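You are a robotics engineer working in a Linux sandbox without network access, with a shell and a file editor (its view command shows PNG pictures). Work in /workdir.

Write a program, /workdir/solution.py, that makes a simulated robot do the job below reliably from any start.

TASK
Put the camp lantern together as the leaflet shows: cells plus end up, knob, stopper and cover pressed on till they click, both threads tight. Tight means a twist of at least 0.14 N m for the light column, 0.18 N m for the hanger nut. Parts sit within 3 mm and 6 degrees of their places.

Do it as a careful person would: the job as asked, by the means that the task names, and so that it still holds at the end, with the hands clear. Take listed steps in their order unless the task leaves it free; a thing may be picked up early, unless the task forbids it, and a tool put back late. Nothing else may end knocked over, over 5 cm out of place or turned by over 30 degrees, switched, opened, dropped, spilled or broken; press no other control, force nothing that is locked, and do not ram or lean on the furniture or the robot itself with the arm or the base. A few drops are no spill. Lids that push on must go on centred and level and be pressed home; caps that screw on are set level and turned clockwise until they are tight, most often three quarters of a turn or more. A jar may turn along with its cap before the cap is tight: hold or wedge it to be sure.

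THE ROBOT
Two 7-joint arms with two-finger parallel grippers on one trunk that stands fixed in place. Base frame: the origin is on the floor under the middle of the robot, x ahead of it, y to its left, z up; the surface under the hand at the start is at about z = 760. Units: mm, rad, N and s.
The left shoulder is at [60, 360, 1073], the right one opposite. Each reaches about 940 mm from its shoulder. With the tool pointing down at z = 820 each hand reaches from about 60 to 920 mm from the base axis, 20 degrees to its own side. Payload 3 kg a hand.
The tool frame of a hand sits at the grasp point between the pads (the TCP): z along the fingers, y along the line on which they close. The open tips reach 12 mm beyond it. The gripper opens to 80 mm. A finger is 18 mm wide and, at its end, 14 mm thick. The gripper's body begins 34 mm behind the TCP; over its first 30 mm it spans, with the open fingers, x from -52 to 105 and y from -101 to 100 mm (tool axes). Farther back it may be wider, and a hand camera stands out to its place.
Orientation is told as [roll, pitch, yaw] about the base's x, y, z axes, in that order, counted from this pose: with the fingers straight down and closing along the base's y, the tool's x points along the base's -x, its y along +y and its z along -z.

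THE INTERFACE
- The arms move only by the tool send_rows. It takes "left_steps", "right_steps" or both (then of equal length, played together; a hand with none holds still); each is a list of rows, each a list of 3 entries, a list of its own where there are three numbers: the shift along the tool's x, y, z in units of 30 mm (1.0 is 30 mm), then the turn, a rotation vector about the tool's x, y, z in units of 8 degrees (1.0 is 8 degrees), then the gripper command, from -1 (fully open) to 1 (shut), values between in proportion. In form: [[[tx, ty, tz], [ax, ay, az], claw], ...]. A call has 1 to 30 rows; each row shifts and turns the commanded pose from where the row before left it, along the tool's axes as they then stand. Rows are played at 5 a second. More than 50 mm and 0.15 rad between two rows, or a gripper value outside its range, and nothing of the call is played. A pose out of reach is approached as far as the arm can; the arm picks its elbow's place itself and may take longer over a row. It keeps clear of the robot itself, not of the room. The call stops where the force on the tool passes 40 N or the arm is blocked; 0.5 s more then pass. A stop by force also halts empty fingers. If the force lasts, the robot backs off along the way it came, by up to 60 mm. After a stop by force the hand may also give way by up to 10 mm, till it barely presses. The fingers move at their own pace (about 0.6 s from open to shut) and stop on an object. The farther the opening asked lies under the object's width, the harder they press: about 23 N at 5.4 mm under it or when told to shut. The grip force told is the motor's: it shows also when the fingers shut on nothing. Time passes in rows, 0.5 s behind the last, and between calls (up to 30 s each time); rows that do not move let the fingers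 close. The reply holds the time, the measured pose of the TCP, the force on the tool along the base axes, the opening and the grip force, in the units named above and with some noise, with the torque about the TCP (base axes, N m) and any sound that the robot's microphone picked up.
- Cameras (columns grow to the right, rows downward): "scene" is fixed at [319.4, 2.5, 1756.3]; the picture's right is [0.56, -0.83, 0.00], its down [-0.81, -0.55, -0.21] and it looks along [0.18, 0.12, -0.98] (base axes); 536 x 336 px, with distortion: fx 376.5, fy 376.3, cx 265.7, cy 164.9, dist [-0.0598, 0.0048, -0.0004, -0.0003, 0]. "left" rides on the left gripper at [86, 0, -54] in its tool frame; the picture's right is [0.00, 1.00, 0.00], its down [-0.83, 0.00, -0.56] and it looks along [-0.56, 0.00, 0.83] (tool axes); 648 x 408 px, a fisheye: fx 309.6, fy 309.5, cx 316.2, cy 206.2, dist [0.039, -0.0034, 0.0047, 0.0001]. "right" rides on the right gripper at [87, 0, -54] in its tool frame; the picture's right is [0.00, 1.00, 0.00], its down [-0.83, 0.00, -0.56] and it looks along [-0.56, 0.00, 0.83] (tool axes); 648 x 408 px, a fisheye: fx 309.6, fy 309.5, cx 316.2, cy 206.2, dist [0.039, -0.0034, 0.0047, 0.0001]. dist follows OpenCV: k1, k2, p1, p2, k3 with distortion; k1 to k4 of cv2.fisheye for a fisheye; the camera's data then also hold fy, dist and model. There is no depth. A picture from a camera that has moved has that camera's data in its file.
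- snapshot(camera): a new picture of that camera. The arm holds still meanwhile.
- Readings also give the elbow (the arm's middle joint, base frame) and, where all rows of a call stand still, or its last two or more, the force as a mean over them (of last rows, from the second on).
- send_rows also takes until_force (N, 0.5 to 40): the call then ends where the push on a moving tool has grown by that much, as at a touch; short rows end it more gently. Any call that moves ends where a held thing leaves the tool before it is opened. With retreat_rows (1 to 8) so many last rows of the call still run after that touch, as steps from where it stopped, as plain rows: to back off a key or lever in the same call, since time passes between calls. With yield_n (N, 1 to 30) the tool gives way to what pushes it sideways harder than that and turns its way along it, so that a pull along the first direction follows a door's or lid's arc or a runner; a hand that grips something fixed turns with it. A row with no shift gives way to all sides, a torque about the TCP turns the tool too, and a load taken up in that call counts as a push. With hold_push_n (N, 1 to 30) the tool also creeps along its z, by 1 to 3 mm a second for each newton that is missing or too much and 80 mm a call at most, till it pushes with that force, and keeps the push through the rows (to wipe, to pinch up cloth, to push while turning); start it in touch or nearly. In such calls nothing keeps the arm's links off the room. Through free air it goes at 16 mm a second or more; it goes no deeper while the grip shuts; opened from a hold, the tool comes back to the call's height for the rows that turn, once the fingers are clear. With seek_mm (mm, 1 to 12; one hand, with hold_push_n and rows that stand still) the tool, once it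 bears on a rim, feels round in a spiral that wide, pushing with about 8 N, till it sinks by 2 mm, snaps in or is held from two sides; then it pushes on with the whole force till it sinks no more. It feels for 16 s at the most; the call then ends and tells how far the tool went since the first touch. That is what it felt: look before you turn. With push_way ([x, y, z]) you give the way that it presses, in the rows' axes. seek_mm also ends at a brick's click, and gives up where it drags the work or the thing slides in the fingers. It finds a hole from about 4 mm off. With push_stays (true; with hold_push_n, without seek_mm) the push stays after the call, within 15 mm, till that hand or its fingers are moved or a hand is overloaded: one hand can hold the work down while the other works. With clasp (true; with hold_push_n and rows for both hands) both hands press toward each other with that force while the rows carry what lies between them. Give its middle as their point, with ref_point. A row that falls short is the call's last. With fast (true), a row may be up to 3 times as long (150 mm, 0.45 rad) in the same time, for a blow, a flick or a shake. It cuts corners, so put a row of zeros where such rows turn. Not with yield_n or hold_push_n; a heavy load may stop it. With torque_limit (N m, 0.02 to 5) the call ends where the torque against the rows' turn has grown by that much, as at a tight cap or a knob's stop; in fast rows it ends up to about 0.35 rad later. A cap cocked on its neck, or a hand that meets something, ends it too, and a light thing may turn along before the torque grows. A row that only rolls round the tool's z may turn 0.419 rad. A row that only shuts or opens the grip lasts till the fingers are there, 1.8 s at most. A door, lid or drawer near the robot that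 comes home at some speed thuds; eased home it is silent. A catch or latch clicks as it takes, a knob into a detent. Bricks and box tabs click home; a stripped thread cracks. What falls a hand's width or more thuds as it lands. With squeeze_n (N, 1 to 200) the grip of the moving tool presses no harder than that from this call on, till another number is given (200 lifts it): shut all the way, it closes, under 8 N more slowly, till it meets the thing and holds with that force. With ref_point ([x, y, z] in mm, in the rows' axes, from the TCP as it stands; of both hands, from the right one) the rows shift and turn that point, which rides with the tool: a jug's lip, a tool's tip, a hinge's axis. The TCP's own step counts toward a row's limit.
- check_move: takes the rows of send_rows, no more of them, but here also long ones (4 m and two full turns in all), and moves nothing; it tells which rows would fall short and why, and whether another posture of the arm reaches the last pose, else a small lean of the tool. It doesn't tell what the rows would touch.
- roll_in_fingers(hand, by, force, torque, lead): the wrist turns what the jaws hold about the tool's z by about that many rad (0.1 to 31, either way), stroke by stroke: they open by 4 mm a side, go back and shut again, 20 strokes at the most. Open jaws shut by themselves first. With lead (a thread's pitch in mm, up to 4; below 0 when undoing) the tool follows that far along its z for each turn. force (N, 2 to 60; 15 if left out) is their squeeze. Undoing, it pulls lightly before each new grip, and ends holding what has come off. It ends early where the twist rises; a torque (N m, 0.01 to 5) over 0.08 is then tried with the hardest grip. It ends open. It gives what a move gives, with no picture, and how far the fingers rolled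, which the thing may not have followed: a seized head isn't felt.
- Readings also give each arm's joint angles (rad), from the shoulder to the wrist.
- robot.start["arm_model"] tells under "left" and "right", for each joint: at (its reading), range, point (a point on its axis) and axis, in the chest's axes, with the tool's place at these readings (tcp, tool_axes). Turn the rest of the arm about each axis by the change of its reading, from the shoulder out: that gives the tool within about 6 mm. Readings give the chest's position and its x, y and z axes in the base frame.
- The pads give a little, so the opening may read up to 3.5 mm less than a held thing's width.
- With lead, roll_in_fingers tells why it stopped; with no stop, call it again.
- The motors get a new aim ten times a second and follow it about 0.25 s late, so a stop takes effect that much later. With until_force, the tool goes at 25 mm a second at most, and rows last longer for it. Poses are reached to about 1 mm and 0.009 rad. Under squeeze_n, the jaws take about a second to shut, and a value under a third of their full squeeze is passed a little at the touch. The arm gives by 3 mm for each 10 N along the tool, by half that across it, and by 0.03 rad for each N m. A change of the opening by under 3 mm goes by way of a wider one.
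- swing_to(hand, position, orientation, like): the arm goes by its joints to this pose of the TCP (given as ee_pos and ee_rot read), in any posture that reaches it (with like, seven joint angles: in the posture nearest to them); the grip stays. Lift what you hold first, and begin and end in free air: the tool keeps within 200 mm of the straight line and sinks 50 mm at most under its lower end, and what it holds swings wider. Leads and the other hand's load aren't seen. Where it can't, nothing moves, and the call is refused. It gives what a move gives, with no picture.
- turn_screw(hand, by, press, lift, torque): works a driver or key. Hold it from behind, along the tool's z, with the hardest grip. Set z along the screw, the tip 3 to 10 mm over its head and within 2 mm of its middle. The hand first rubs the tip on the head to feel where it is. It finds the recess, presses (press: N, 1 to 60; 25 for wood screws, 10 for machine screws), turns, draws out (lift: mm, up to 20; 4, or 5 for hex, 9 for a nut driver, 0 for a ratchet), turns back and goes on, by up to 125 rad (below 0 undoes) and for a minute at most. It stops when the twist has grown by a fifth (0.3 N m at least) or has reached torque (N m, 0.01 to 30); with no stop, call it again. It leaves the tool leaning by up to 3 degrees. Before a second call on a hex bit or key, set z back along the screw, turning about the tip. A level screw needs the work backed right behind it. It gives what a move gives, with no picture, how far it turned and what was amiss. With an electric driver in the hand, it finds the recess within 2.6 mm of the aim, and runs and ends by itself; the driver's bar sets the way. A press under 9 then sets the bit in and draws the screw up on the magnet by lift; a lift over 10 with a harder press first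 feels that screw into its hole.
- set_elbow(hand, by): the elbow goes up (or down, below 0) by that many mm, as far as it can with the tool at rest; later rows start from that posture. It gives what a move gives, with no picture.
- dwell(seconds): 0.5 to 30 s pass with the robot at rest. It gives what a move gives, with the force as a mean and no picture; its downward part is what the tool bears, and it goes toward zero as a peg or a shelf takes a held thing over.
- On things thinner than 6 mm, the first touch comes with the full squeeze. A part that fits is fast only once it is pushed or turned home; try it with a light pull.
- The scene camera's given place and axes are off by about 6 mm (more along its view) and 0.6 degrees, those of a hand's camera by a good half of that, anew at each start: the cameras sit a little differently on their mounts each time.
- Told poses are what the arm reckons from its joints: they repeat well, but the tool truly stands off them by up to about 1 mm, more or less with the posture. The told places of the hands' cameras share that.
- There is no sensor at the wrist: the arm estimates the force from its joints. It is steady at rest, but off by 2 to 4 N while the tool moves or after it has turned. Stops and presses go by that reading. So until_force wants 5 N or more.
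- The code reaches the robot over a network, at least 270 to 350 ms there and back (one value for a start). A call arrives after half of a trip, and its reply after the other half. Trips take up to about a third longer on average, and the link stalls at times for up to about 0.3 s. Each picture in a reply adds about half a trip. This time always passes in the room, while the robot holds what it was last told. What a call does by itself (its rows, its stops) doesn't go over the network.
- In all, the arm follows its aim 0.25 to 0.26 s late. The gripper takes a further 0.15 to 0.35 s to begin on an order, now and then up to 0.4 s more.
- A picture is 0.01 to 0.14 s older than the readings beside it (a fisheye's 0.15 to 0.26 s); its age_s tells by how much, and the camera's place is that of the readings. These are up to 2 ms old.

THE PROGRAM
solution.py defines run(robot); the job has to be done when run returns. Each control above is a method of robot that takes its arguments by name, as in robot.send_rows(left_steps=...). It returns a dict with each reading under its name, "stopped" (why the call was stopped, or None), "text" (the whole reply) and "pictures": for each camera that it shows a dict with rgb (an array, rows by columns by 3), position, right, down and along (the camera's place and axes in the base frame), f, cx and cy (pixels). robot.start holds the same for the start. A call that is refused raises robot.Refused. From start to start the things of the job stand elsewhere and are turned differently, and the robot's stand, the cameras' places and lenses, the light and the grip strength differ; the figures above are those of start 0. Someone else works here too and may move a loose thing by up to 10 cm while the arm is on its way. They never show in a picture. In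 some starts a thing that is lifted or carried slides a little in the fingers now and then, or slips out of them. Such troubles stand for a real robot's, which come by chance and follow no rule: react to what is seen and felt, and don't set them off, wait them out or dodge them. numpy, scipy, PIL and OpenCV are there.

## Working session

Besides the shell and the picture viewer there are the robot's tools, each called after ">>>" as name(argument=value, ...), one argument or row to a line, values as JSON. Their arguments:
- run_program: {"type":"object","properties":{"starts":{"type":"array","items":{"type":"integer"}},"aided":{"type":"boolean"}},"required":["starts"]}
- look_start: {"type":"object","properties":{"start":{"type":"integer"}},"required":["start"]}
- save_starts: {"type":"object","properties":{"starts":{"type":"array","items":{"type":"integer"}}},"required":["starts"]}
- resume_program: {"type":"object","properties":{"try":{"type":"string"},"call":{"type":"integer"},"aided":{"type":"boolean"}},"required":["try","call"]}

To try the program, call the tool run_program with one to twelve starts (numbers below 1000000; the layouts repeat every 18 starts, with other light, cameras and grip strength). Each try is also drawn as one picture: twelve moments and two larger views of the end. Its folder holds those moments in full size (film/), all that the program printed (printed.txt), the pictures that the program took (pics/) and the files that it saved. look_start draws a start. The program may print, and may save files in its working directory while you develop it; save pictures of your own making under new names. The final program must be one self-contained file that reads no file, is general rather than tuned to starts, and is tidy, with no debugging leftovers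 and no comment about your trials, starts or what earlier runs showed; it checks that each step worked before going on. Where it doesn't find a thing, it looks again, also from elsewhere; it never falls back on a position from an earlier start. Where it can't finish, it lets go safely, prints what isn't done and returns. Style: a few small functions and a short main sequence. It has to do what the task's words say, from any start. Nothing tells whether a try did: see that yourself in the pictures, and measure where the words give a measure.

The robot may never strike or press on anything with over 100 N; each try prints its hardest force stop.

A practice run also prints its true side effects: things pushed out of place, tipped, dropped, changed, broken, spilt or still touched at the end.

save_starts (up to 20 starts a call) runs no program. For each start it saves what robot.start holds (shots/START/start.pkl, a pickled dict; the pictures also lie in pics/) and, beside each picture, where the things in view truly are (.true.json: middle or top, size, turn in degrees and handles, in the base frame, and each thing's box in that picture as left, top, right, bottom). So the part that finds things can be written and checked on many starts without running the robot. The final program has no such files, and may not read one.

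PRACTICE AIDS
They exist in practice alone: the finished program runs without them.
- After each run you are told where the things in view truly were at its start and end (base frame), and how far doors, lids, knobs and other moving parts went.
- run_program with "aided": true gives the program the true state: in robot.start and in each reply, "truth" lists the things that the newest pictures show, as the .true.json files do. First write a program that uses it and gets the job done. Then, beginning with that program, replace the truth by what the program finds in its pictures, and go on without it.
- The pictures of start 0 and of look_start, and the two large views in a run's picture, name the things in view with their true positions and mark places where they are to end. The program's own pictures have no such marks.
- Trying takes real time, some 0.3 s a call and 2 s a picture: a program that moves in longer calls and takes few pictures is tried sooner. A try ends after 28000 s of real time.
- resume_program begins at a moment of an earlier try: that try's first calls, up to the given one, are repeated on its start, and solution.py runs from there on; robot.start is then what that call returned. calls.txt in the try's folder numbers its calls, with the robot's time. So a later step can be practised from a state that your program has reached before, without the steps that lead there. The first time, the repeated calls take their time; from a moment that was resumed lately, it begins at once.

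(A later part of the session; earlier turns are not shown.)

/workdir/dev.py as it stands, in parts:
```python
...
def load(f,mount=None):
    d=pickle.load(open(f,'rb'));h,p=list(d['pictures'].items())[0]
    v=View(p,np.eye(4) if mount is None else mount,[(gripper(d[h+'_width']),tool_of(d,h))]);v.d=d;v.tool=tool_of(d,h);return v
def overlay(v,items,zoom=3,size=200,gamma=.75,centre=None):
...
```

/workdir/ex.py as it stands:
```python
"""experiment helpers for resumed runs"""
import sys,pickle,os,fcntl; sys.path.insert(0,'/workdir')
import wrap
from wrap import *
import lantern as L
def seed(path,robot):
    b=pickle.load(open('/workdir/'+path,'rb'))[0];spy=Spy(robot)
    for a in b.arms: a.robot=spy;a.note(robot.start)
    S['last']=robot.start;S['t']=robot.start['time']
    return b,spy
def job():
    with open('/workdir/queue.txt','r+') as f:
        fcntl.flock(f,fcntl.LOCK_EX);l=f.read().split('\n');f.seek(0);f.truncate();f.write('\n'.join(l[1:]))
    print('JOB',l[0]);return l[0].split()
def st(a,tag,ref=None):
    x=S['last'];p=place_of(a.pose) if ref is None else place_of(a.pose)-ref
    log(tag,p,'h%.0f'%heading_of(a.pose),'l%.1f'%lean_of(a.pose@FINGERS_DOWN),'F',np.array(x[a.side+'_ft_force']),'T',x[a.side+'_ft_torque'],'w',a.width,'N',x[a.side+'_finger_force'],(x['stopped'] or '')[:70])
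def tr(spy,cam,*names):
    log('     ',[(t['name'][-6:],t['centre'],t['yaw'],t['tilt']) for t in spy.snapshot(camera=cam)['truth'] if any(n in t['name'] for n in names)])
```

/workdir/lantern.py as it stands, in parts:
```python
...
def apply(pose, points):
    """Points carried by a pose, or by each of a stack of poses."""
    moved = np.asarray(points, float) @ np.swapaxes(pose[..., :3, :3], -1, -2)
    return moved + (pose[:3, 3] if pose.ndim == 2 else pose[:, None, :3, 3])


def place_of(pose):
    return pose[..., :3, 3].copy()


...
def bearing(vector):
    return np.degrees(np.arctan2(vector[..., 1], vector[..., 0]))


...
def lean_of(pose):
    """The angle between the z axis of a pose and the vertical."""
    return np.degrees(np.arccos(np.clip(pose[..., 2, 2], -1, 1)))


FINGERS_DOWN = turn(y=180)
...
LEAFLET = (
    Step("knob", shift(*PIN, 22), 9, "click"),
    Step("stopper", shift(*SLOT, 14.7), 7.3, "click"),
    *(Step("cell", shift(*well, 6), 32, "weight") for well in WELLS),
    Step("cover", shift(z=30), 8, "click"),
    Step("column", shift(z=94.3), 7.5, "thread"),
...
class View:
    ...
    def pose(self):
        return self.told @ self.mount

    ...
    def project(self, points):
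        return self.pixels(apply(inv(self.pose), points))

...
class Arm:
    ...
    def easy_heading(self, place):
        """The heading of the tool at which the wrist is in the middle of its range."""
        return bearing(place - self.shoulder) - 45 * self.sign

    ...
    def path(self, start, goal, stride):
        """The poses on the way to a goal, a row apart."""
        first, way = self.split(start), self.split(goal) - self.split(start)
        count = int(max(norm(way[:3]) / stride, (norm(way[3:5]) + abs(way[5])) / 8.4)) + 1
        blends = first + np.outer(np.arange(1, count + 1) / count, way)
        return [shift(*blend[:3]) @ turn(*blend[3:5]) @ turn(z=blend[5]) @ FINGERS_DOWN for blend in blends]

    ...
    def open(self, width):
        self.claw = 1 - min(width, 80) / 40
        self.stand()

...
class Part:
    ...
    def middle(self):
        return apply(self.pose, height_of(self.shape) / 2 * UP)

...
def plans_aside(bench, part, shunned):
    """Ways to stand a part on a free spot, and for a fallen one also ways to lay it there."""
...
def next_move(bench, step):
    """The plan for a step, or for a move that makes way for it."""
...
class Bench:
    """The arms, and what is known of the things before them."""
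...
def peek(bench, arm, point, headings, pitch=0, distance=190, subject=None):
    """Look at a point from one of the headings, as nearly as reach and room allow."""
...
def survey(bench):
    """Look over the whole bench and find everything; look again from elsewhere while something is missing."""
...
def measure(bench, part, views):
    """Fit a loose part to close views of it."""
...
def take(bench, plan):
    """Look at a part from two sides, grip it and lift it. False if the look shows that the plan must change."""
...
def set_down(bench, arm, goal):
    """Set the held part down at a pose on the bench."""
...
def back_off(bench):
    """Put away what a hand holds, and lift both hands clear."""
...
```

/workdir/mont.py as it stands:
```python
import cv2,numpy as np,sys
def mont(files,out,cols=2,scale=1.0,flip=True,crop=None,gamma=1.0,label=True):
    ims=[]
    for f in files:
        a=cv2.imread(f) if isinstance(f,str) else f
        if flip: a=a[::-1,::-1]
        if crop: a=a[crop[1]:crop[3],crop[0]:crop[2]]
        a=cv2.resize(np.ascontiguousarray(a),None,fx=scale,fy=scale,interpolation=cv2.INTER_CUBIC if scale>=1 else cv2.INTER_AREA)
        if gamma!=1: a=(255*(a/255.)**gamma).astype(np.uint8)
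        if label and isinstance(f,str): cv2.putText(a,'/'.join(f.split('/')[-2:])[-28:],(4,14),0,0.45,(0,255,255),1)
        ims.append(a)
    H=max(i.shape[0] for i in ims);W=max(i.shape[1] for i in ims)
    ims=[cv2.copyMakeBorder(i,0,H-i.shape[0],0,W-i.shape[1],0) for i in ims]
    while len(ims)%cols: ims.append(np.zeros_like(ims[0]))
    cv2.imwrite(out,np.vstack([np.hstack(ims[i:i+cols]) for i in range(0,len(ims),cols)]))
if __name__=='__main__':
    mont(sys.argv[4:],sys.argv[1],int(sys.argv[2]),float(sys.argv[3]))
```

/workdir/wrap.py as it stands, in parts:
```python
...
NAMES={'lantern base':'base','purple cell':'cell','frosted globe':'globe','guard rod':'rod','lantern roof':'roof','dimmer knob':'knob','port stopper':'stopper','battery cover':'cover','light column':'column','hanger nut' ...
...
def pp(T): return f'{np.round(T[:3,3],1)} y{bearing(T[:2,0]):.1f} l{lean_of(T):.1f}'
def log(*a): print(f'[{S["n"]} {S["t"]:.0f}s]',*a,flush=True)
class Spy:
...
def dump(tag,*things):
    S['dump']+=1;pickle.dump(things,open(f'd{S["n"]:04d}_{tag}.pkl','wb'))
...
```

View /workdir/v/a.png

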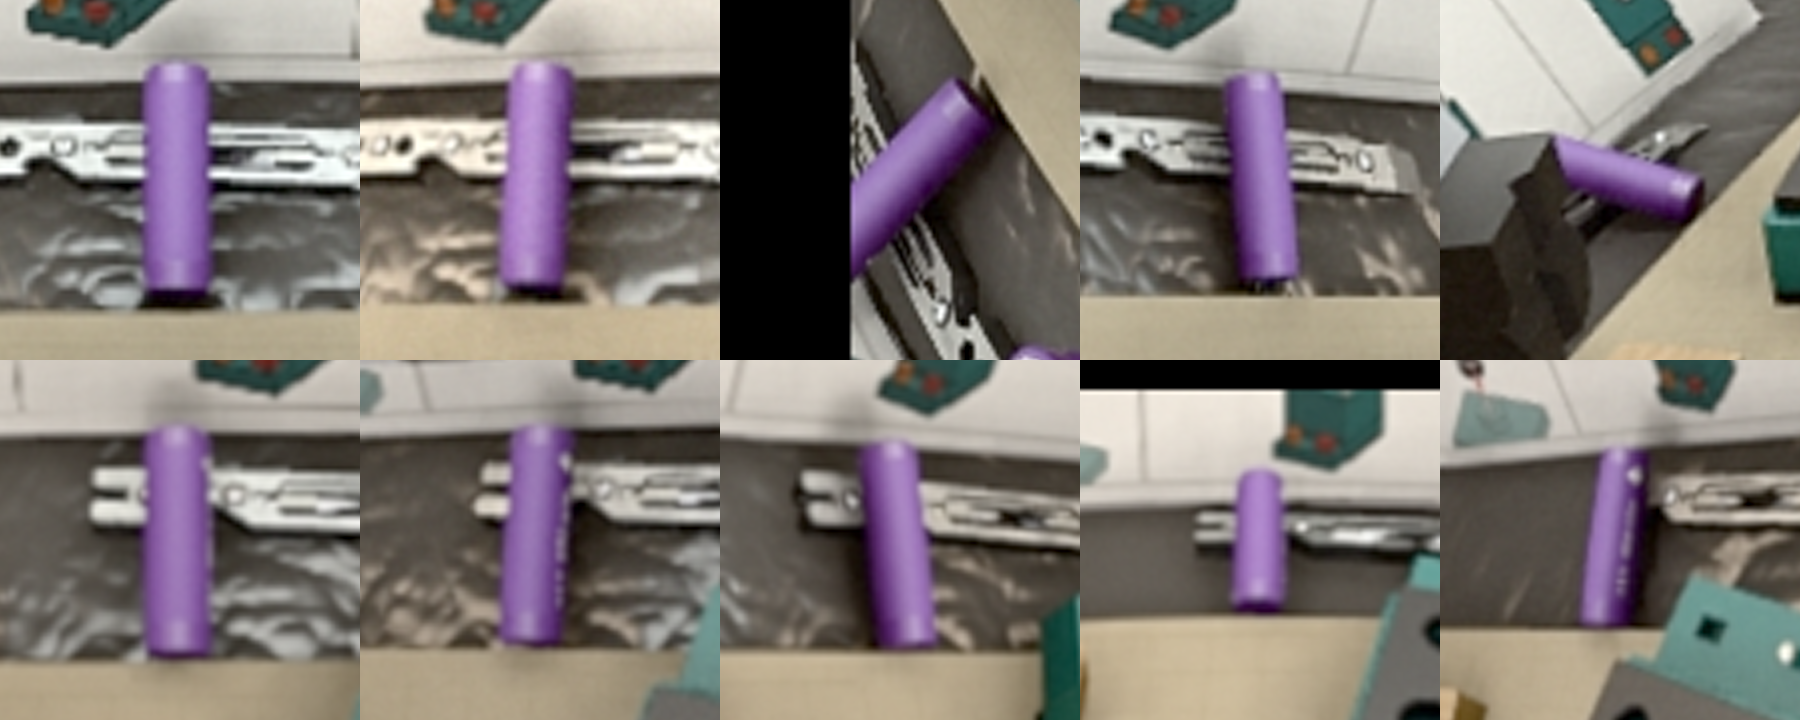

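```bash
cd /workdir; cat > t9.py <<'E'
from dev import *
import wrap
ims=[]
for s in (1,12,13,17):
    for f in sorted(glob.glob(f'runs/030_start{s}/d*_measure_cell.pkl'))[::3]:
        b,p,vs=pickle.load(open(f,'rb'))
        for v in vs:
            ims.append(overlay(v,[],zoom=5,size=50,centre=v.project(apply(p.pose,[[0,0,65]]))[0],gamma=1))
v=pickle.load(open(sorted(glob.glob('runs/030_start13/d*_hold_cell.pkl'))[0],'rb'))[2]
mont(ims,'v/a.png',8,flip=True)
E
python t9.py; sleep 60; cat o1.txt o2.txt
```

```text
0 [528.  55.] 82 site 13 knob:r20(6) [column->[ 355. -193.] lean 0 r0(15)] stopper:l30(11) 2s
1 [677.  52.] 117 site 7 rod:l30(7) 1s
2 [758. -30.] 88 site 20 DRAW l [-90. -35.] 25 ->7 roll -107 (0s) knob:r20(5) [globe->[ 565. -328.] lean 0 r0(10)] stopper:r0(6) rod:r0(7) 1s
3 [599. 111.] 8 site 4 [cell->[ 452. -104.] lean 90 l90(11)] [cell->[ 419. -104.] lean 0 l48(6)] 4s
4 [679. 102.] 85 site 7 knob:l10(5) rod:r10(6) 1s
5 [782. -53.] 159 site 47 DRAW r [-90.  35.] 0 ->6 roll 90 (0s) knob:r10(4) rod:r10(4) 1s
6 [666. 107.] 73 site 20 DRAW l [-50.  35.] -25 ->6 roll 51 (0s) stopper:l10(5) 1s
7 [603. 108.] -172 site 7 stopper:l10(5) 1s
8 [572.  32.] 6 site 6 stopper:r10(5) 1s
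9 [707. -16.] -37 site 7 [stopper->[445. -10.] lean 0 r20(9)] rod:r10(4) rod:l10(5) 3s
10 [708.  -3.] -91 site 7 stopper:l10(5) rod:r10(5) 1s
11 [751.  66.] -66 site 9 DRAW l [-90.   0.] 0 ->5 roll -87 (0s) rod:l20(5) 1s
12 [825. -43.] -5 site 46 DRAW r [-130.    0.] 25 ->7 roll 107 (0s) stopper:r10(6) cell:l10(4) rod:r10(7) 1s
13 [657.  30.] -99 site 5 1s
14 [616.  -4.] 79 site 15 DRAW r [-50.  35.] -25 ->6 roll 90 (0s) stopper:r10(8) 1s
15 [617.  22.] 76 site 9 DRAW r [-50.  35.] 0 ->5 roll 85 (0s) [cell->[538. 288.] lean 90 l75(11)] [cell->[418.  -5.] lean 0 l48(6)] 3s
16 [652.   0.] -90 site 6 stopper:r20(7) 1s
17 [678.  68.] -67 site 4 [globe->[586. 256.] lean 0 l0(7)] rod:l10(4) 2s
```

View /workdir/v/a.png

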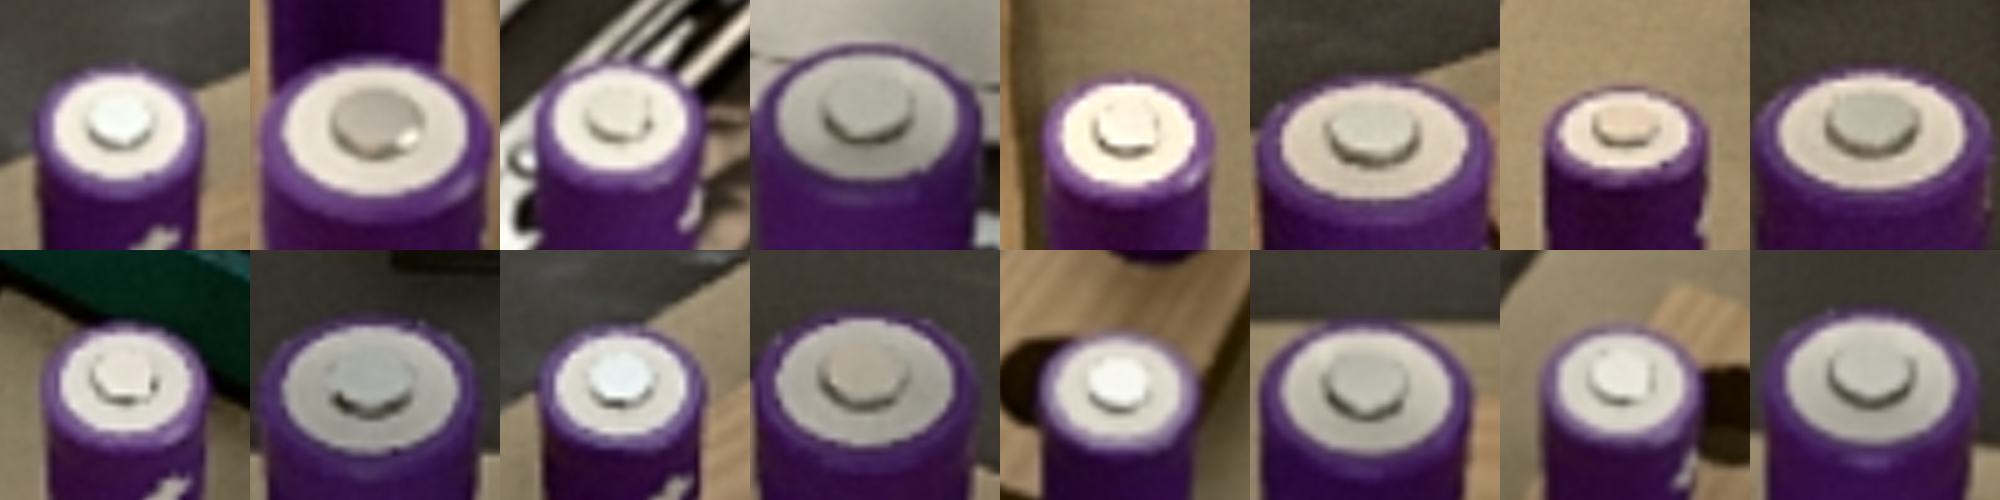

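```bash
cd /workdir
cat > solution.py <<'E'
import sys; sys.path.insert(0,'/workdir')
from ex import *
def run(robot):
    r=Spy(robot);b=Bench(r)
    L.survey(b)
    tru=[t for t in r.snapshot(camera='scene')['truth']]+robot.start['truth']
    odd=[]
    for t in tru:
        n=NAMES.get(t['name'])
        if n and t['tilt']>3:
            p=min((p for p in b.loose if p.name==n),key=lambda p:norm(p.middle-t['centre']))
            if p not in odd: odd.append(p);log('ODD',t,pp(p.pose))
    if not odd: odd=[p for p in b.loose if lean_of(p.pose)>3]
    def around(p,tag):
        a=min(b.arms,key=lambda a:norm(a.shoulder-p.middle));vs=[]
        h0=bearing(p.pose[:2,2]) if not p.upright else a.easy_heading(p.middle)
        for h,pitch in ((0,-24),(180,-24),(0,0),(65,0),(-65,0)):
            vs+=L.peek(b,a,p.middle,[h0+h,h0+h+25,h0+h-25],pitch,subject=p)
        dump('around_'+tag,b,p,vs)
    for p in odd:
        try:
            if p.name in('cell','stopper'): around(p,p.name)
            if p.name=='stopper': continue
            for k in range(3):
                plans=L.plans_aside(b,p,[place_of(b.lantern.pose)])
                if p.name=='cell' and k==0:
                    for q in b.loose:
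                        if q.name=='cell' and q is not p: q.name='rod'
                    plan=L.next_move(b,LEAFLET[2])
                else: plan=plans[0]
                log('PLAN',plan.arm.side,pp(plan.goal),lean_of(plan.grip@FINGERS_DOWN),plan.cost)
                if L.take(b,plan):
                    L.measure(b,p,[L.set_down(b,plan.arm,plan.goal)])
                    if p.name=='cell': around(p,p.name)
                    if lean_of(p.pose)<3: break
        except Trouble as e:
            log('TROUBLE',e);L.back_off(b)
    L.back_off(b)
E
```

```text
(no output)
```

>>> run_program(
  starts=[21,25,33,34],
  aided=true,
)

```text
start 21: the program ran to its end; ended at 207 s after 70 calls; force stops 0; side effects: none; picture: runs/034_start21/film.png
truly, at the start (base frame, mm): lantern base middle [601.0, 95.0, 785.0], turned 8.0 degrees; purple cell middle [642.0, 347.0, 799.0], turned -90.0 degrees; purple cell middle [642.0, 309.0, 799.0], turned -90.0 degrees; purple cell middle [686.0, 234.0, 799.0], turned 135.0 degrees; purple cell middle [727.0, 102.0, 778.0], turned 113.0 degrees; frosted globe middle [364.0, 54.0, 802.0], turned -156.0 degrees; guard rod middle [642.0, -33.0, 808.0], turned -90.0 degrees; guard rod middle [642.0, -71.0, 808.0], turned -90.0 degrees; guard rod middle [642.0, -109.0, 808.0], turned -90.0 degrees; guard rod middle [642.0, -147.0, 808.0], turned -90.0 degrees; lantern roof middle [508.0, -219.0, 778.0], turned -90.0 degrees; dimmer knob middle [397.0, -122.0, 774.0], turned 2.0 degrees; port stopper middle [544.0, -2.0, 776.0], turned -78.0 degrees; battery cover middle [500.0, 357.0, 802.0], turned 93.0 degrees; light column middle [463.0, -16.0, 813.0], turned -110.0 degrees; hanger nut middle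 [561.0, -78.0, 783.0], turned 166.0 degrees
truly, at the end (base frame, mm): lantern base middle [601.0, 95.0, 785.0], turned 8.0 degrees; purple cell middle [642.0, 347.0, 799.0], turned -90.0 degrees; purple cell middle [642.0, 309.0, 799.0], turned -90.0 degrees; purple cell middle [686.0, 234.0, 799.0], turned 135.0 degrees; purple cell middle [727.0, 102.0, 778.0], turned 113.0 degrees; frosted globe middle [421.0, 78.0, 803.0], turned 117.0 degrees; guard rod middle [642.0, -33.0, 808.0], turned -90.0 degrees; guard rod middle [642.0, -71.0, 808.0], turned -90.0 degrees; guard rod middle [642.0, -109.0, 808.0], turned -90.0 degrees; guard rod middle [642.0, -147.0, 808.0], turned -90.0 degrees; lantern roof middle [508.0, -219.0, 778.0], turned -90.0 degrees; dimmer knob middle [397.0, -122.0, 774.0], turned 2.0 degrees; port stopper middle [544.0, -2.0, 776.0], turned -78.0 degrees; battery cover middle [500.0, 357.0, 802.0], turned 93.0 degrees; light column middle [463.0, -16.0, 813.0], turned -110.0 degrees; hanger nut middle [561.0, -78.0, 783.0], turned 166.0 degrees
[18 36s] stock True 21s cpu
[26 74s] mount [3.01, 2.78, 2.72, -0.34, 0.22, -0.15] support 0.89 8
[35 99s] mount [-1.1, -0.37, -0.61, -0.2, -0.08, 0.11] support 0.92 8
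[35 99s] stock True 59s cpu
       base [598.4 111.2 766. ] y8.0 l0.0 0.47
       cover [499.8 356.3 766. ] y3.4 l0.0 0.57
       roof [ 507.6 -219.   766. ] y0.3 l0.0 0.55
       globe [371.2  53.9 766. ] y-4.1 l12.0 0.45
       cell [685.  233.3 766. ] y0.0 l0.0 0.43
       cell [640.9 308.3 766. ] y0.0 l0.0 0.41
       cell [641.2 346.  766. ] y5.5 l0.0 0.39
       cell [754.2 102.5 783.3] y-53.3 l98.8 0.24
       stopper [543.5  -2.  766. ] y102.8 l0.0 0.45
       knob [ 396.5 -121.8  766. ] y-2.0 l0.0 0.44
       column [462.2 -15.7 766. ] y0.0 l0.0 0.41
       nut [560.5 -77.8 766. ] y-1.5 l0.0 0.50
       rod [641.2 -33.1 766. ] y0.0 l0.0 0.47
       rod [ 641.4 -147.   766. ] y-3.0 l0.0 0.45
       rod [641.2 -71.2 766. ] y0.0 l0.0 0.44
       rod [ 641.3 -109.   766. ] y0.0 l0.0 0.44
[36 99s] ODD {'name': 'purple cell', 'centre': [727.0, 102.0, 778.0], 'size': [18.0, 18.0, 66.0], 'yaw': 113.0, 'tilt': 74, 'foot_top_z': [756.0, 799.0]} [754.2 102.5 783.3] y-53.3 l98.8
[36 99s] ODD {'name': 'frosted globe', 'centre': [364.0, 54.0, 802.0], 'size': [57.0, 57.0, 74.0], 'yaw': -156.0, 'tilt': 12, 'foot_top_z': [758.0, 846.0]} [371.2  53.9 766. ] y-4.1 l12.0
[44 152s] TROUBLE there is no way to fit the cell
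[48 165s] PLAN left [420.8  77.2 766. ] y-90.0 l0.0 0.0 0.0
[52 174s]   measure globe [372.2  53.6 764.6] y-4.1 l12.2 moved [ 0.7 -0.3 -1.6  0.2 -0.2  0. ] ev 0.29 | err [ 0.3 -0.3 -1.2] yaw -156.0 tilt 12
[55 179s]   feel 9 free short [-0.7  0.7 -0.2] F [0.5 0.6 0.8]
[59 187s]   hold globe tip moved [-0.6  0.4 -0.3] turn [ 0.  -0.6 -0. ] sup 0.71 w 56.6 | err [ 0.4 -0.6 -0.7] yaw 118.0 tilt 0
[61 192s]   feel 5 TOUCH short [0.1 0.4 3.4] F [-0.8  0.7 -0.7]
[66 198s]   measure globe [420.7  78.5 765.6] y-90.4 l0.0 moved [-0.9 -0.2 -0.4  0.  -0.  -0. ] ev 0.27 | err [-0.3  0.5 -0.4] yaw 117.0 tilt 0

start 25: the program ran to its end; ended at 158 s after 48 calls; force stops 0; side effects: none; picture: runs/034_start25/film.png
truly, at the start (base frame, mm): lantern base middle [601.0, 124.0, 785.0], turned -172.0 degrees; purple cell middle [642.0, 397.0, 799.0], turned -90.0 degrees; purple cell middle [642.0, 359.0, 799.0], turned -90.0 degrees; purple cell middle [642.0, 321.0, 799.0], turned -90.0 degrees; purple cell middle [623.0, 223.0, 799.0], turned -150.0 degrees; frosted globe middle [489.0, 50.0, 803.0], turned -76.0 degrees; guard rod middle [642.0, 17.0, 808.0], turned -90.0 degrees; guard rod middle [642.0, -21.0, 808.0], turned -90.0 degrees; guard rod middle [642.0, -59.0, 808.0], turned -90.0 degrees; guard rod middle [642.0, -97.0, 808.0], turned -90.0 degrees; lantern roof middle [495.0, -80.0, 778.0], turned 134.0 degrees; dimmer knob middle [398.0, 85.0, 774.0], turned -141.0 degrees; port stopper middle [347.0, 183.0, 770.0], turned 160.0 degrees; battery cover middle [471.0, 467.0, 802.0], turned 114.0 degrees; light column middle [555.0, 259.0, 813.0], turned 25.0 degrees; hanger nut middle [477.0, 176.0, 783.0], turned -121.0 degrees
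truly, at the end (base frame, mm): lantern base middle [601.0, 124.0, 785.0], turned -172.0 degrees; purple cell middle [642.0, 397.0, 799.0], turned -90.0 degrees; purple cell middle [642.0, 359.0, 799.0], turned -90.0 degrees; purple cell middle [642.0, 321.0, 799.0], turned -90.0 degrees; purple cell middle [623.0, 223.0, 799.0], turned -150.0 degrees; frosted globe middle [489.0, 50.0, 803.0], turned -76.0 degrees; guard rod middle [642.0, 17.0, 808.0], turned -90.0 degrees; guard rod middle [642.0, -21.0, 808.0], turned -90.0 degrees; guard rod middle [642.0, -59.0, 808.0], turned -90.0 degrees; guard rod middle [642.0, -97.0, 808.0], turned -90.0 degrees; lantern roof middle [495.0, -80.0, 778.0], turned 134.0 degrees; dimmer knob middle [398.0, 85.0, 774.0], turned -141.0 degrees; port stopper middle [347.0, 183.0, 770.0], turned 160.0 degrees; battery cover middle [471.0, 467.0, 802.0], turned 114.0 degrees; light column middle [555.0, 259.0, 813.0], turned 25.0 degrees; hanger nut middle [477.0, 176.0, 783.0], turned -121.0 degrees
[18 38s] stock True 21s cpu
[26 76s] mount [2.48, 1.63, -2.63, -0.1, -0.15, -0.4] support 0.83 8
[35 101s] mount [1.0, -3.07, 0.26, 0.1, 0.32, -0.15] support 0.90 8
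[35 101s] stock True 53s cpu
       base [603.2 107.7 766. ] y-172.2 l0.0 0.42
       cover [471.4 466.5 766. ] y24.4 l0.0 0.55
       roof [495.2 -80.2 766. ] y43.9 l0.0 0.46
       globe [489.2  49.5 766. ] y3.1 l0.0 0.39
       cell [623.1 222.6 766. ] y0.0 l0.0 0.44
       cell [641.9 320.4 766. ] y0.0 l0.0 0.39
       cell [642.3 396.3 766. ] y-4.0 l0.0 0.36
       cell [642.  358.3 766. ] y0.0 l0.0 0.35
       stopper [346.8 185.  760. ] y162.7 l0.0 0.31
       knob [398.3  85.1 766. ] y-4.0 l0.0 0.43
       column [555.1 258.5 766. ] y3.0 l0.0 0.37
       nut [477.2 175.7 766. ] y3.0 l0.0 0.43
       rod [642.  -21.4 766. ] y0.0 l0.0 0.43
       rod [642.   16.6 766. ] y0.0 l0.0 0.43
       rod [642.2 -97.7 766. ] y1.0 l0.0 0.42
       rod [642.  -59.5 766. ] y0.0 l0.0 0.41
[36 101s] ODD {'name': 'port stopper', 'centre': [347.0, 183.0, 770.0], 'size': [20.0, 14.0, 21.0], 'yaw': 160.0, 'tilt': 90, 'foot_top_z': [760.0, 780.0]} [346.8 185.  760. ] y162.7 l0.0

start 33: the program ran to its end; ended at 313 s after 121 calls; force stops 0; side effects: none; picture: runs/034_start33/film.png
truly, at the start (base frame, mm): lantern base middle [633.0, 17.0, 785.0], turned 76.0 degrees; purple cell middle [615.0, 326.0, 799.0], turned -113.0 degrees; purple cell middle [642.0, 259.0, 799.0], turned -90.0 degrees; purple cell middle [642.0, 221.0, 799.0], turned -90.0 degrees; purple cell middle [724.0, 102.0, 776.0], turned -40.0 degrees; frosted globe middle [497.0, -88.0, 803.0], turned -95.0 degrees; guard rod middle [642.0, -83.0, 808.0], turned -90.0 degrees; guard rod middle [642.0, -121.0, 808.0], turned -90.0 degrees; guard rod middle [642.0, -159.0, 808.0], turned -90.0 degrees; guard rod middle [642.0, -197.0, 808.0], turned -90.0 degrees; lantern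 roof middle [508.0, -273.0, 778.0], turned -126.0 degrees; dimmer knob middle [441.0, -177.0, 774.0], turned -39.0 degrees; port stopper middle [400.0, -15.0, 776.0], turned 59.0 degrees; battery cover middle [418.0, 321.0, 802.0], turned 137.0 degrees; light column middle [415.0, 93.0, 813.0], turned -149.0 degrees; hanger nut middle [355.0, -164.0, 777.0], turned -62.0 degrees
truly, at the end (base frame, mm): lantern base middle [633.0, 17.0, 785.0], turned 76.0 degrees; purple cell middle [615.0, 326.0, 799.0], turned -113.0 degrees; purple cell middle [642.0, 259.0, 799.0], turned -90.0 degrees; purple cell middle [642.0, 221.0, 799.0], turned -90.0 degrees; purple cell middle [487.0, 30.0, 799.0], turned -124.0 degrees; frosted globe middle [497.0, -88.0, 803.0], turned -95.0 degrees; guard rod middle [642.0, -83.0, 808.0], turned -90.0 degrees; guard rod middle [642.0, -121.0, 808.0], turned -90.0 degrees; guard rod middle [642.0, -159.0, 808.0], turned -90.0 degrees; guard rod middle [642.0, -197.0, 808.0], turned -90.0 degrees; lantern roof middle [540.0, -191.0, 778.0], turned -45.0 degrees; dimmer knob middle [441.0, -177.0, 774.0], turned -39.0 degrees; port stopper middle [400.0, -15.0, 776.0], turned 59.0 degrees; battery cover middle [418.0, 321.0, 802.0], turned 137.0 degrees; light column middle [415.0, 93.0, 813.0], turned -149.0 degrees; hanger nut middle [355.0, -164.0, 777.0], turned -62.0 degrees
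   766. ] y0.0 l0.0 0.43
       rod [ 642.1 -120.7  766. ] y0.0 l0.0 0.43
       rod [ 642.1 -158.8  766. ] y0.0 l0.0 0.42
[36 99s] ODD {'name': 'purple cell', 'centre': [724.0, 102.0, 776.0], 'size': [18.0, 18.0, 66.0], 'yaw': -40.0, 'tilt': 76, 'foot_top_z': [758.0, 795.0]} [754.7 102.9 783.6] y26.7 l101.7
[36 99s] ODD {'name': 'lantern roof', 'centre': [508.0, -273.0, 778.0], 'size': [92.0, 92.0, 25.0], 'yaw': -126.0, 'tilt': 5, 'foot_top_z': [760.0, 797.0]} [ 508.7 -271.6  765.5] y53.8 l4.8
[44 152s] === step 0 cell: cell [754.7 102.9 783.6] y26.7 l101.7 left tilt 90 -> [554.2 222.2 774.9] y-90.0 l90.0 cost 10.8 (3s)
[44 152s] PLAN left [554.2 222.2 774.9] y-90.0 l90.0 90.0 10.82811497241448
[48 162s]   measure cell [754.4 102.7 784. ] y22.2 l104.6 moved [-0.5  0.1  0.2  0.   2.9  0. ] ev 0.25 | err [-1.   0.5 -0.1] yaw -40.0 tilt 76
[51 168s]   feel 9 free short [-0.2 -0.  -0.2] F [0.  0.2 0.3]
[55 176s]   hold cell tip moved [ 0.   0.2 -0.5] turn [-0.   0.8  0.1] sup 0.83 w 16.9 | err [ 0.3 -0.3 -0.1] yaw -4.0 tilt 91
[57 180s]   feel 5 TOUCH short [ 0.2 -1.2  4.4] F [ 0.3 -0.1 -0.1]
[62 186s]   measure cell [555.  222.  774.3] y88.3 l91.7 moved [ 1.1  0.5 -0.9  0.1  1.5  0. ] ev 0.22 | err [-0.1 -0.5 -1.6] yaw 0.0 tilt 90
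[72 213s] PLAN left [485.2  27.8 766. ] y-135.0 l0.0 48.00000000000002 3.2604109563646038
[76 224s]   measure cell [554.7 222.6 775.4] y83.9 l90.5 moved [-1.1 -0.3 -0.7 -0.2 -1.2  0. ] ev 0.22 | err [-0.3  0.1  0.1] yaw 0.0 tilt 90
[79 230s]   feel 9 free short [ 0.  -0.7  0.2] F [-0.6  0.1  1.3]
[83 238s]   hold cell tip moved [-2.   0.3  1.9] turn [-0.1 -2.2  0. ] sup 0.92 w 16.9 | err [-0.5 -0.8  0.6] yaw -124.0 tilt 180
[85 242s]   feel 5 TOUCH short [0.3 0.9 5.1] F [ 0.4 -0.3  1.5]
[90 248s]   measure cell [486.8  29.7 766. ] y-134.9 l0.0 moved [-1.5  0.1 -0.  -0.  -0.   0. ] ev 0.28 | err [-0.2 -0.3 -0.5] yaw -124.0 tilt 180
[98 265s] PLAN right [ 540.8 -191.2  766. ] y135.0 l0.0 0.0 0.6
[103 280s]   measure roof [ 508.2 -272.   766.4] y53.6 l5.3 moved [-0.5  0.1  1.   0.4 -0.3 -0.2] ev 0.30 | err [ 0.2 -0.2  0.9] yaw -126.0 tilt 5
[106 285s]   feel 9 free short [0.1 0.5 0.5] F [0.4 1.6 1.9]
[110 292s]   hold roof tip moved [-0.1  0.  -0.3] turn [-0.1 -0.3 -0.3] sup 0.80 w 32.4 | err [0.3 0.1 1.1] yaw -45.0 tilt 1
[112 297s]   feel 5 TOUCH short [-0.1 -0.1  4.5] F [ 0.  -0.7  1.9]
[117 302s]   measure roof [ 541.1 -191.2  766.3] y135.1 l0.0 moved [-0.2 -0.4  0.3  0.  -0.  -0.1] ev 0.29 | err [ 1.1 -0.2  0.8] yaw -45.0 tilt 0

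start 34: the program ran to its end; ended at 172 s after 58 calls; force stops 0; side effects: none; picture: runs/034_start34/film.png
truly, at the start (base frame, mm): lantern base middle [636.0, 0.0, 785.0], turned -90.0 degrees; purple cell middle [692.0, 247.0, 799.0], turned -90.0 degrees; purple cell middle [692.0, 209.0, 799.0], turned -90.0 degrees; purple cell middle [692.0, 171.0, 799.0], turned -90.0 degrees; purple cell middle [639.0, 90.0, 799.0], turned -50.0 degrees; frosted globe middle [545.0, -107.0, 803.0], turned -172.0 degrees; guard rod middle [692.0, -133.0, 808.0], turned -90.0 degrees; guard rod middle [692.0, -171.0, 808.0], turned -90.0 degrees; guard rod middle [692.0, -209.0, 808.0], turned -90.0 degrees; guard rod middle [692.0, -247.0, 808.0], turned -90.0 degrees; lantern roof middle [587.0, -225.0, 778.0], turned -90.0 degrees; dimmer knob middle [596.0, 138.0, 774.0], turned 6.0 degrees; port stopper middle [414.0, -210.0, 770.0], turned 20.0 degrees; battery cover middle [562.0, 325.0, 802.0], turned -36.0 degrees; light column middle [407.0, 58.0, 807.0], turned 97.0 degrees; hanger nut middle [582.0, -304.0, 783.0], turned 118.0 degrees
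truly, at the end (base frame, mm): lantern base middle [636.0, 0.0, 785.0], turned -90.0 degrees; purple cell middle [692.0, 247.0, 799.0], turned -90.0 degrees; purple cell middle [692.0, 209.0, 799.0], turned -90.0 degrees; purple cell middle [692.0, 171.0, 799.0], turned -90.0 degrees; purple cell middle [639.0, 90.0, 799.0], turned -50.0 degrees; frosted globe middle [545.0, -107.0, 803.0], turned -172.0 degrees; guard rod middle [692.0, -133.0, 808.0], turned -90.0 degrees; guard rod middle [692.0, -171.0, 808.0], turned -90.0 degrees; guard rod middle [692.0, -209.0, 808.0], turned -90.0 degrees; guard rod middle [692.0, -247.0, 808.0], turned -90.0 degrees; lantern roof middle [587.0, -225.0, 778.0], turned -90.0 degrees; dimmer knob middle [596.0, 138.0, 774.0], turned 6.0 degrees; port stopper middle [414.0, -210.0, 770.0], turned 20.0 degrees; battery cover middle [566.0, 242.0, 802.0], turned -45.0 degrees; light column middle [407.0, 58.0, 807.0], turned 97.0 degrees; hanger nut middle [582.0, -304.0, 783.0], turned 118.0 degrees
[18 36s] stock True 22s cpu
[26 76s] mount [-2.18, 0.01, 0.8, -0.35, -0.23, -0.09] support 0.84 8
[35 100s] mount [-2.54, -0.32, 4.23, -0.57, 0.04, 0.23] support 0.92 8
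[35 100s] stock True 57s cpu
       base [651.7   0.3 766. ] y-90.2 l0.0 0.47
       cover [561.6 321.1 765.5] y53.3 l5.3 0.51
       roof [ 586.7 -224.4  766. ] y0.0 l0.0 0.47
       globe [ 544.8 -106.5  766. ] y-3.9 l0.0 0.41
       cell [638.4  90.  766. ] y0.0 l0.0 0.44
       cell [691.1 170.8 766. ] y4.0 l0.0 0.37
       cell [691.5 246.7 766. ] y0.0 l0.0 0.36
       cell [691.4 208.7 766. ] y4.0 l0.0 0.34
       stopper [ 413.5 -208.8  760. ] y23.2 l0.0 0.41
       knob [595.5 138.8 766. ] y-4.0 l0.0 0.43
       column [406.5  58.4 760. ] y-4.0 l0.0 0.40
       nut [ 581.8 -304.1  766. ] y0.1 l0.0 0.40
       rod [ 691.5 -246.9  766. ] y-1.5 l0.0 0.42
       rod [ 691.4 -170.9  766. ] y0.0 l0.0 0.42
       rod [ 691.4 -132.9  766. ] y-2.0 l0.0 0.42
       rod [ 691.4 -209.   766. ] y0.0 l0.0 0.41
[36 100s] ODD {'name': 'battery cover', 'centre': [562.0, 325.0, 802.0], 'size': [92.0, 92.0, 72.0], 'yaw': -36.0, 'tilt': 5, 'foot_top_z': [760.0, 844.0]} [561.6 321.1 765.5] y53.3 l5.3
[36 100s] PLAN left [566.2 242.2 766. ] y45.0 l0.0 0.0 0.0
[40 140s]   measure cover [562.  321.2 765.4] y53.1 l5.1 moved [ 0.3 -0.3 -0.1 -0.  -0.2 -0.1] ev 0.38 | err [ 0.1 -0.6 -0.8] yaw -36.0 tilt 5
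[43 145s]   feel 9 free short [-0.2 -0.3 -0.4] F [ 0.4  1.2 -1.7]
[47 151s]   hold cover tip moved [-0.6 -0.2 -0.2] turn [-0.2 -0.3 -0.1] sup 0.84 w 47.9 | err [ 0.9 -0.3 -0.2] yaw -45.0 tilt 1
[49 156s]   feel 5 TOUCH short [0.1 0.5 4.2] F [-0.4 -0.7 -0.4]
[54 162s]   measure cover [566.6 242.1 765.7] y45.2 l0.0 moved [-0.4 -0.6 -0.3  0.   0.   0. ] ev 0.40 | err [ 0.6  0.1 -0.4] yaw -45.0 tilt 0
```

```bash
cd /workdir; cat > t9.py <<'E'
from dev import *
import wrap
ims=[]
for f in sorted(glob.glob('runs/034_start33/d*_around*.pkl'))+sorted(glob.glob('runs/034_start21/d*_around*.pkl'))+sorted(glob.glob('runs/034_start25/d*_around*.pkl')):
    b,p,vs=pickle.load(open(f,'rb'));print(f,len(vs))
    row=[overlay(v,[],zoom=2.5,size=130,centre=v.project(p.middle[None])[0],gamma=.8) for v in vs]
    ims+=row+[row[0]*0]*(5-len(row))
mont(ims,'v/a.png',5,flip=True)
E
python t9.py
```

```text
runs/034_start33/d0044_around_cell.pkl 4
runs/034_start33/d0072_around_cell.pkl 5
runs/034_start33/d0098_around_cell.pkl 4
runs/034_start21/d0044_around_cell.pkl 4
runs/034_start25/d0044_around_stopper.pkl 4
```

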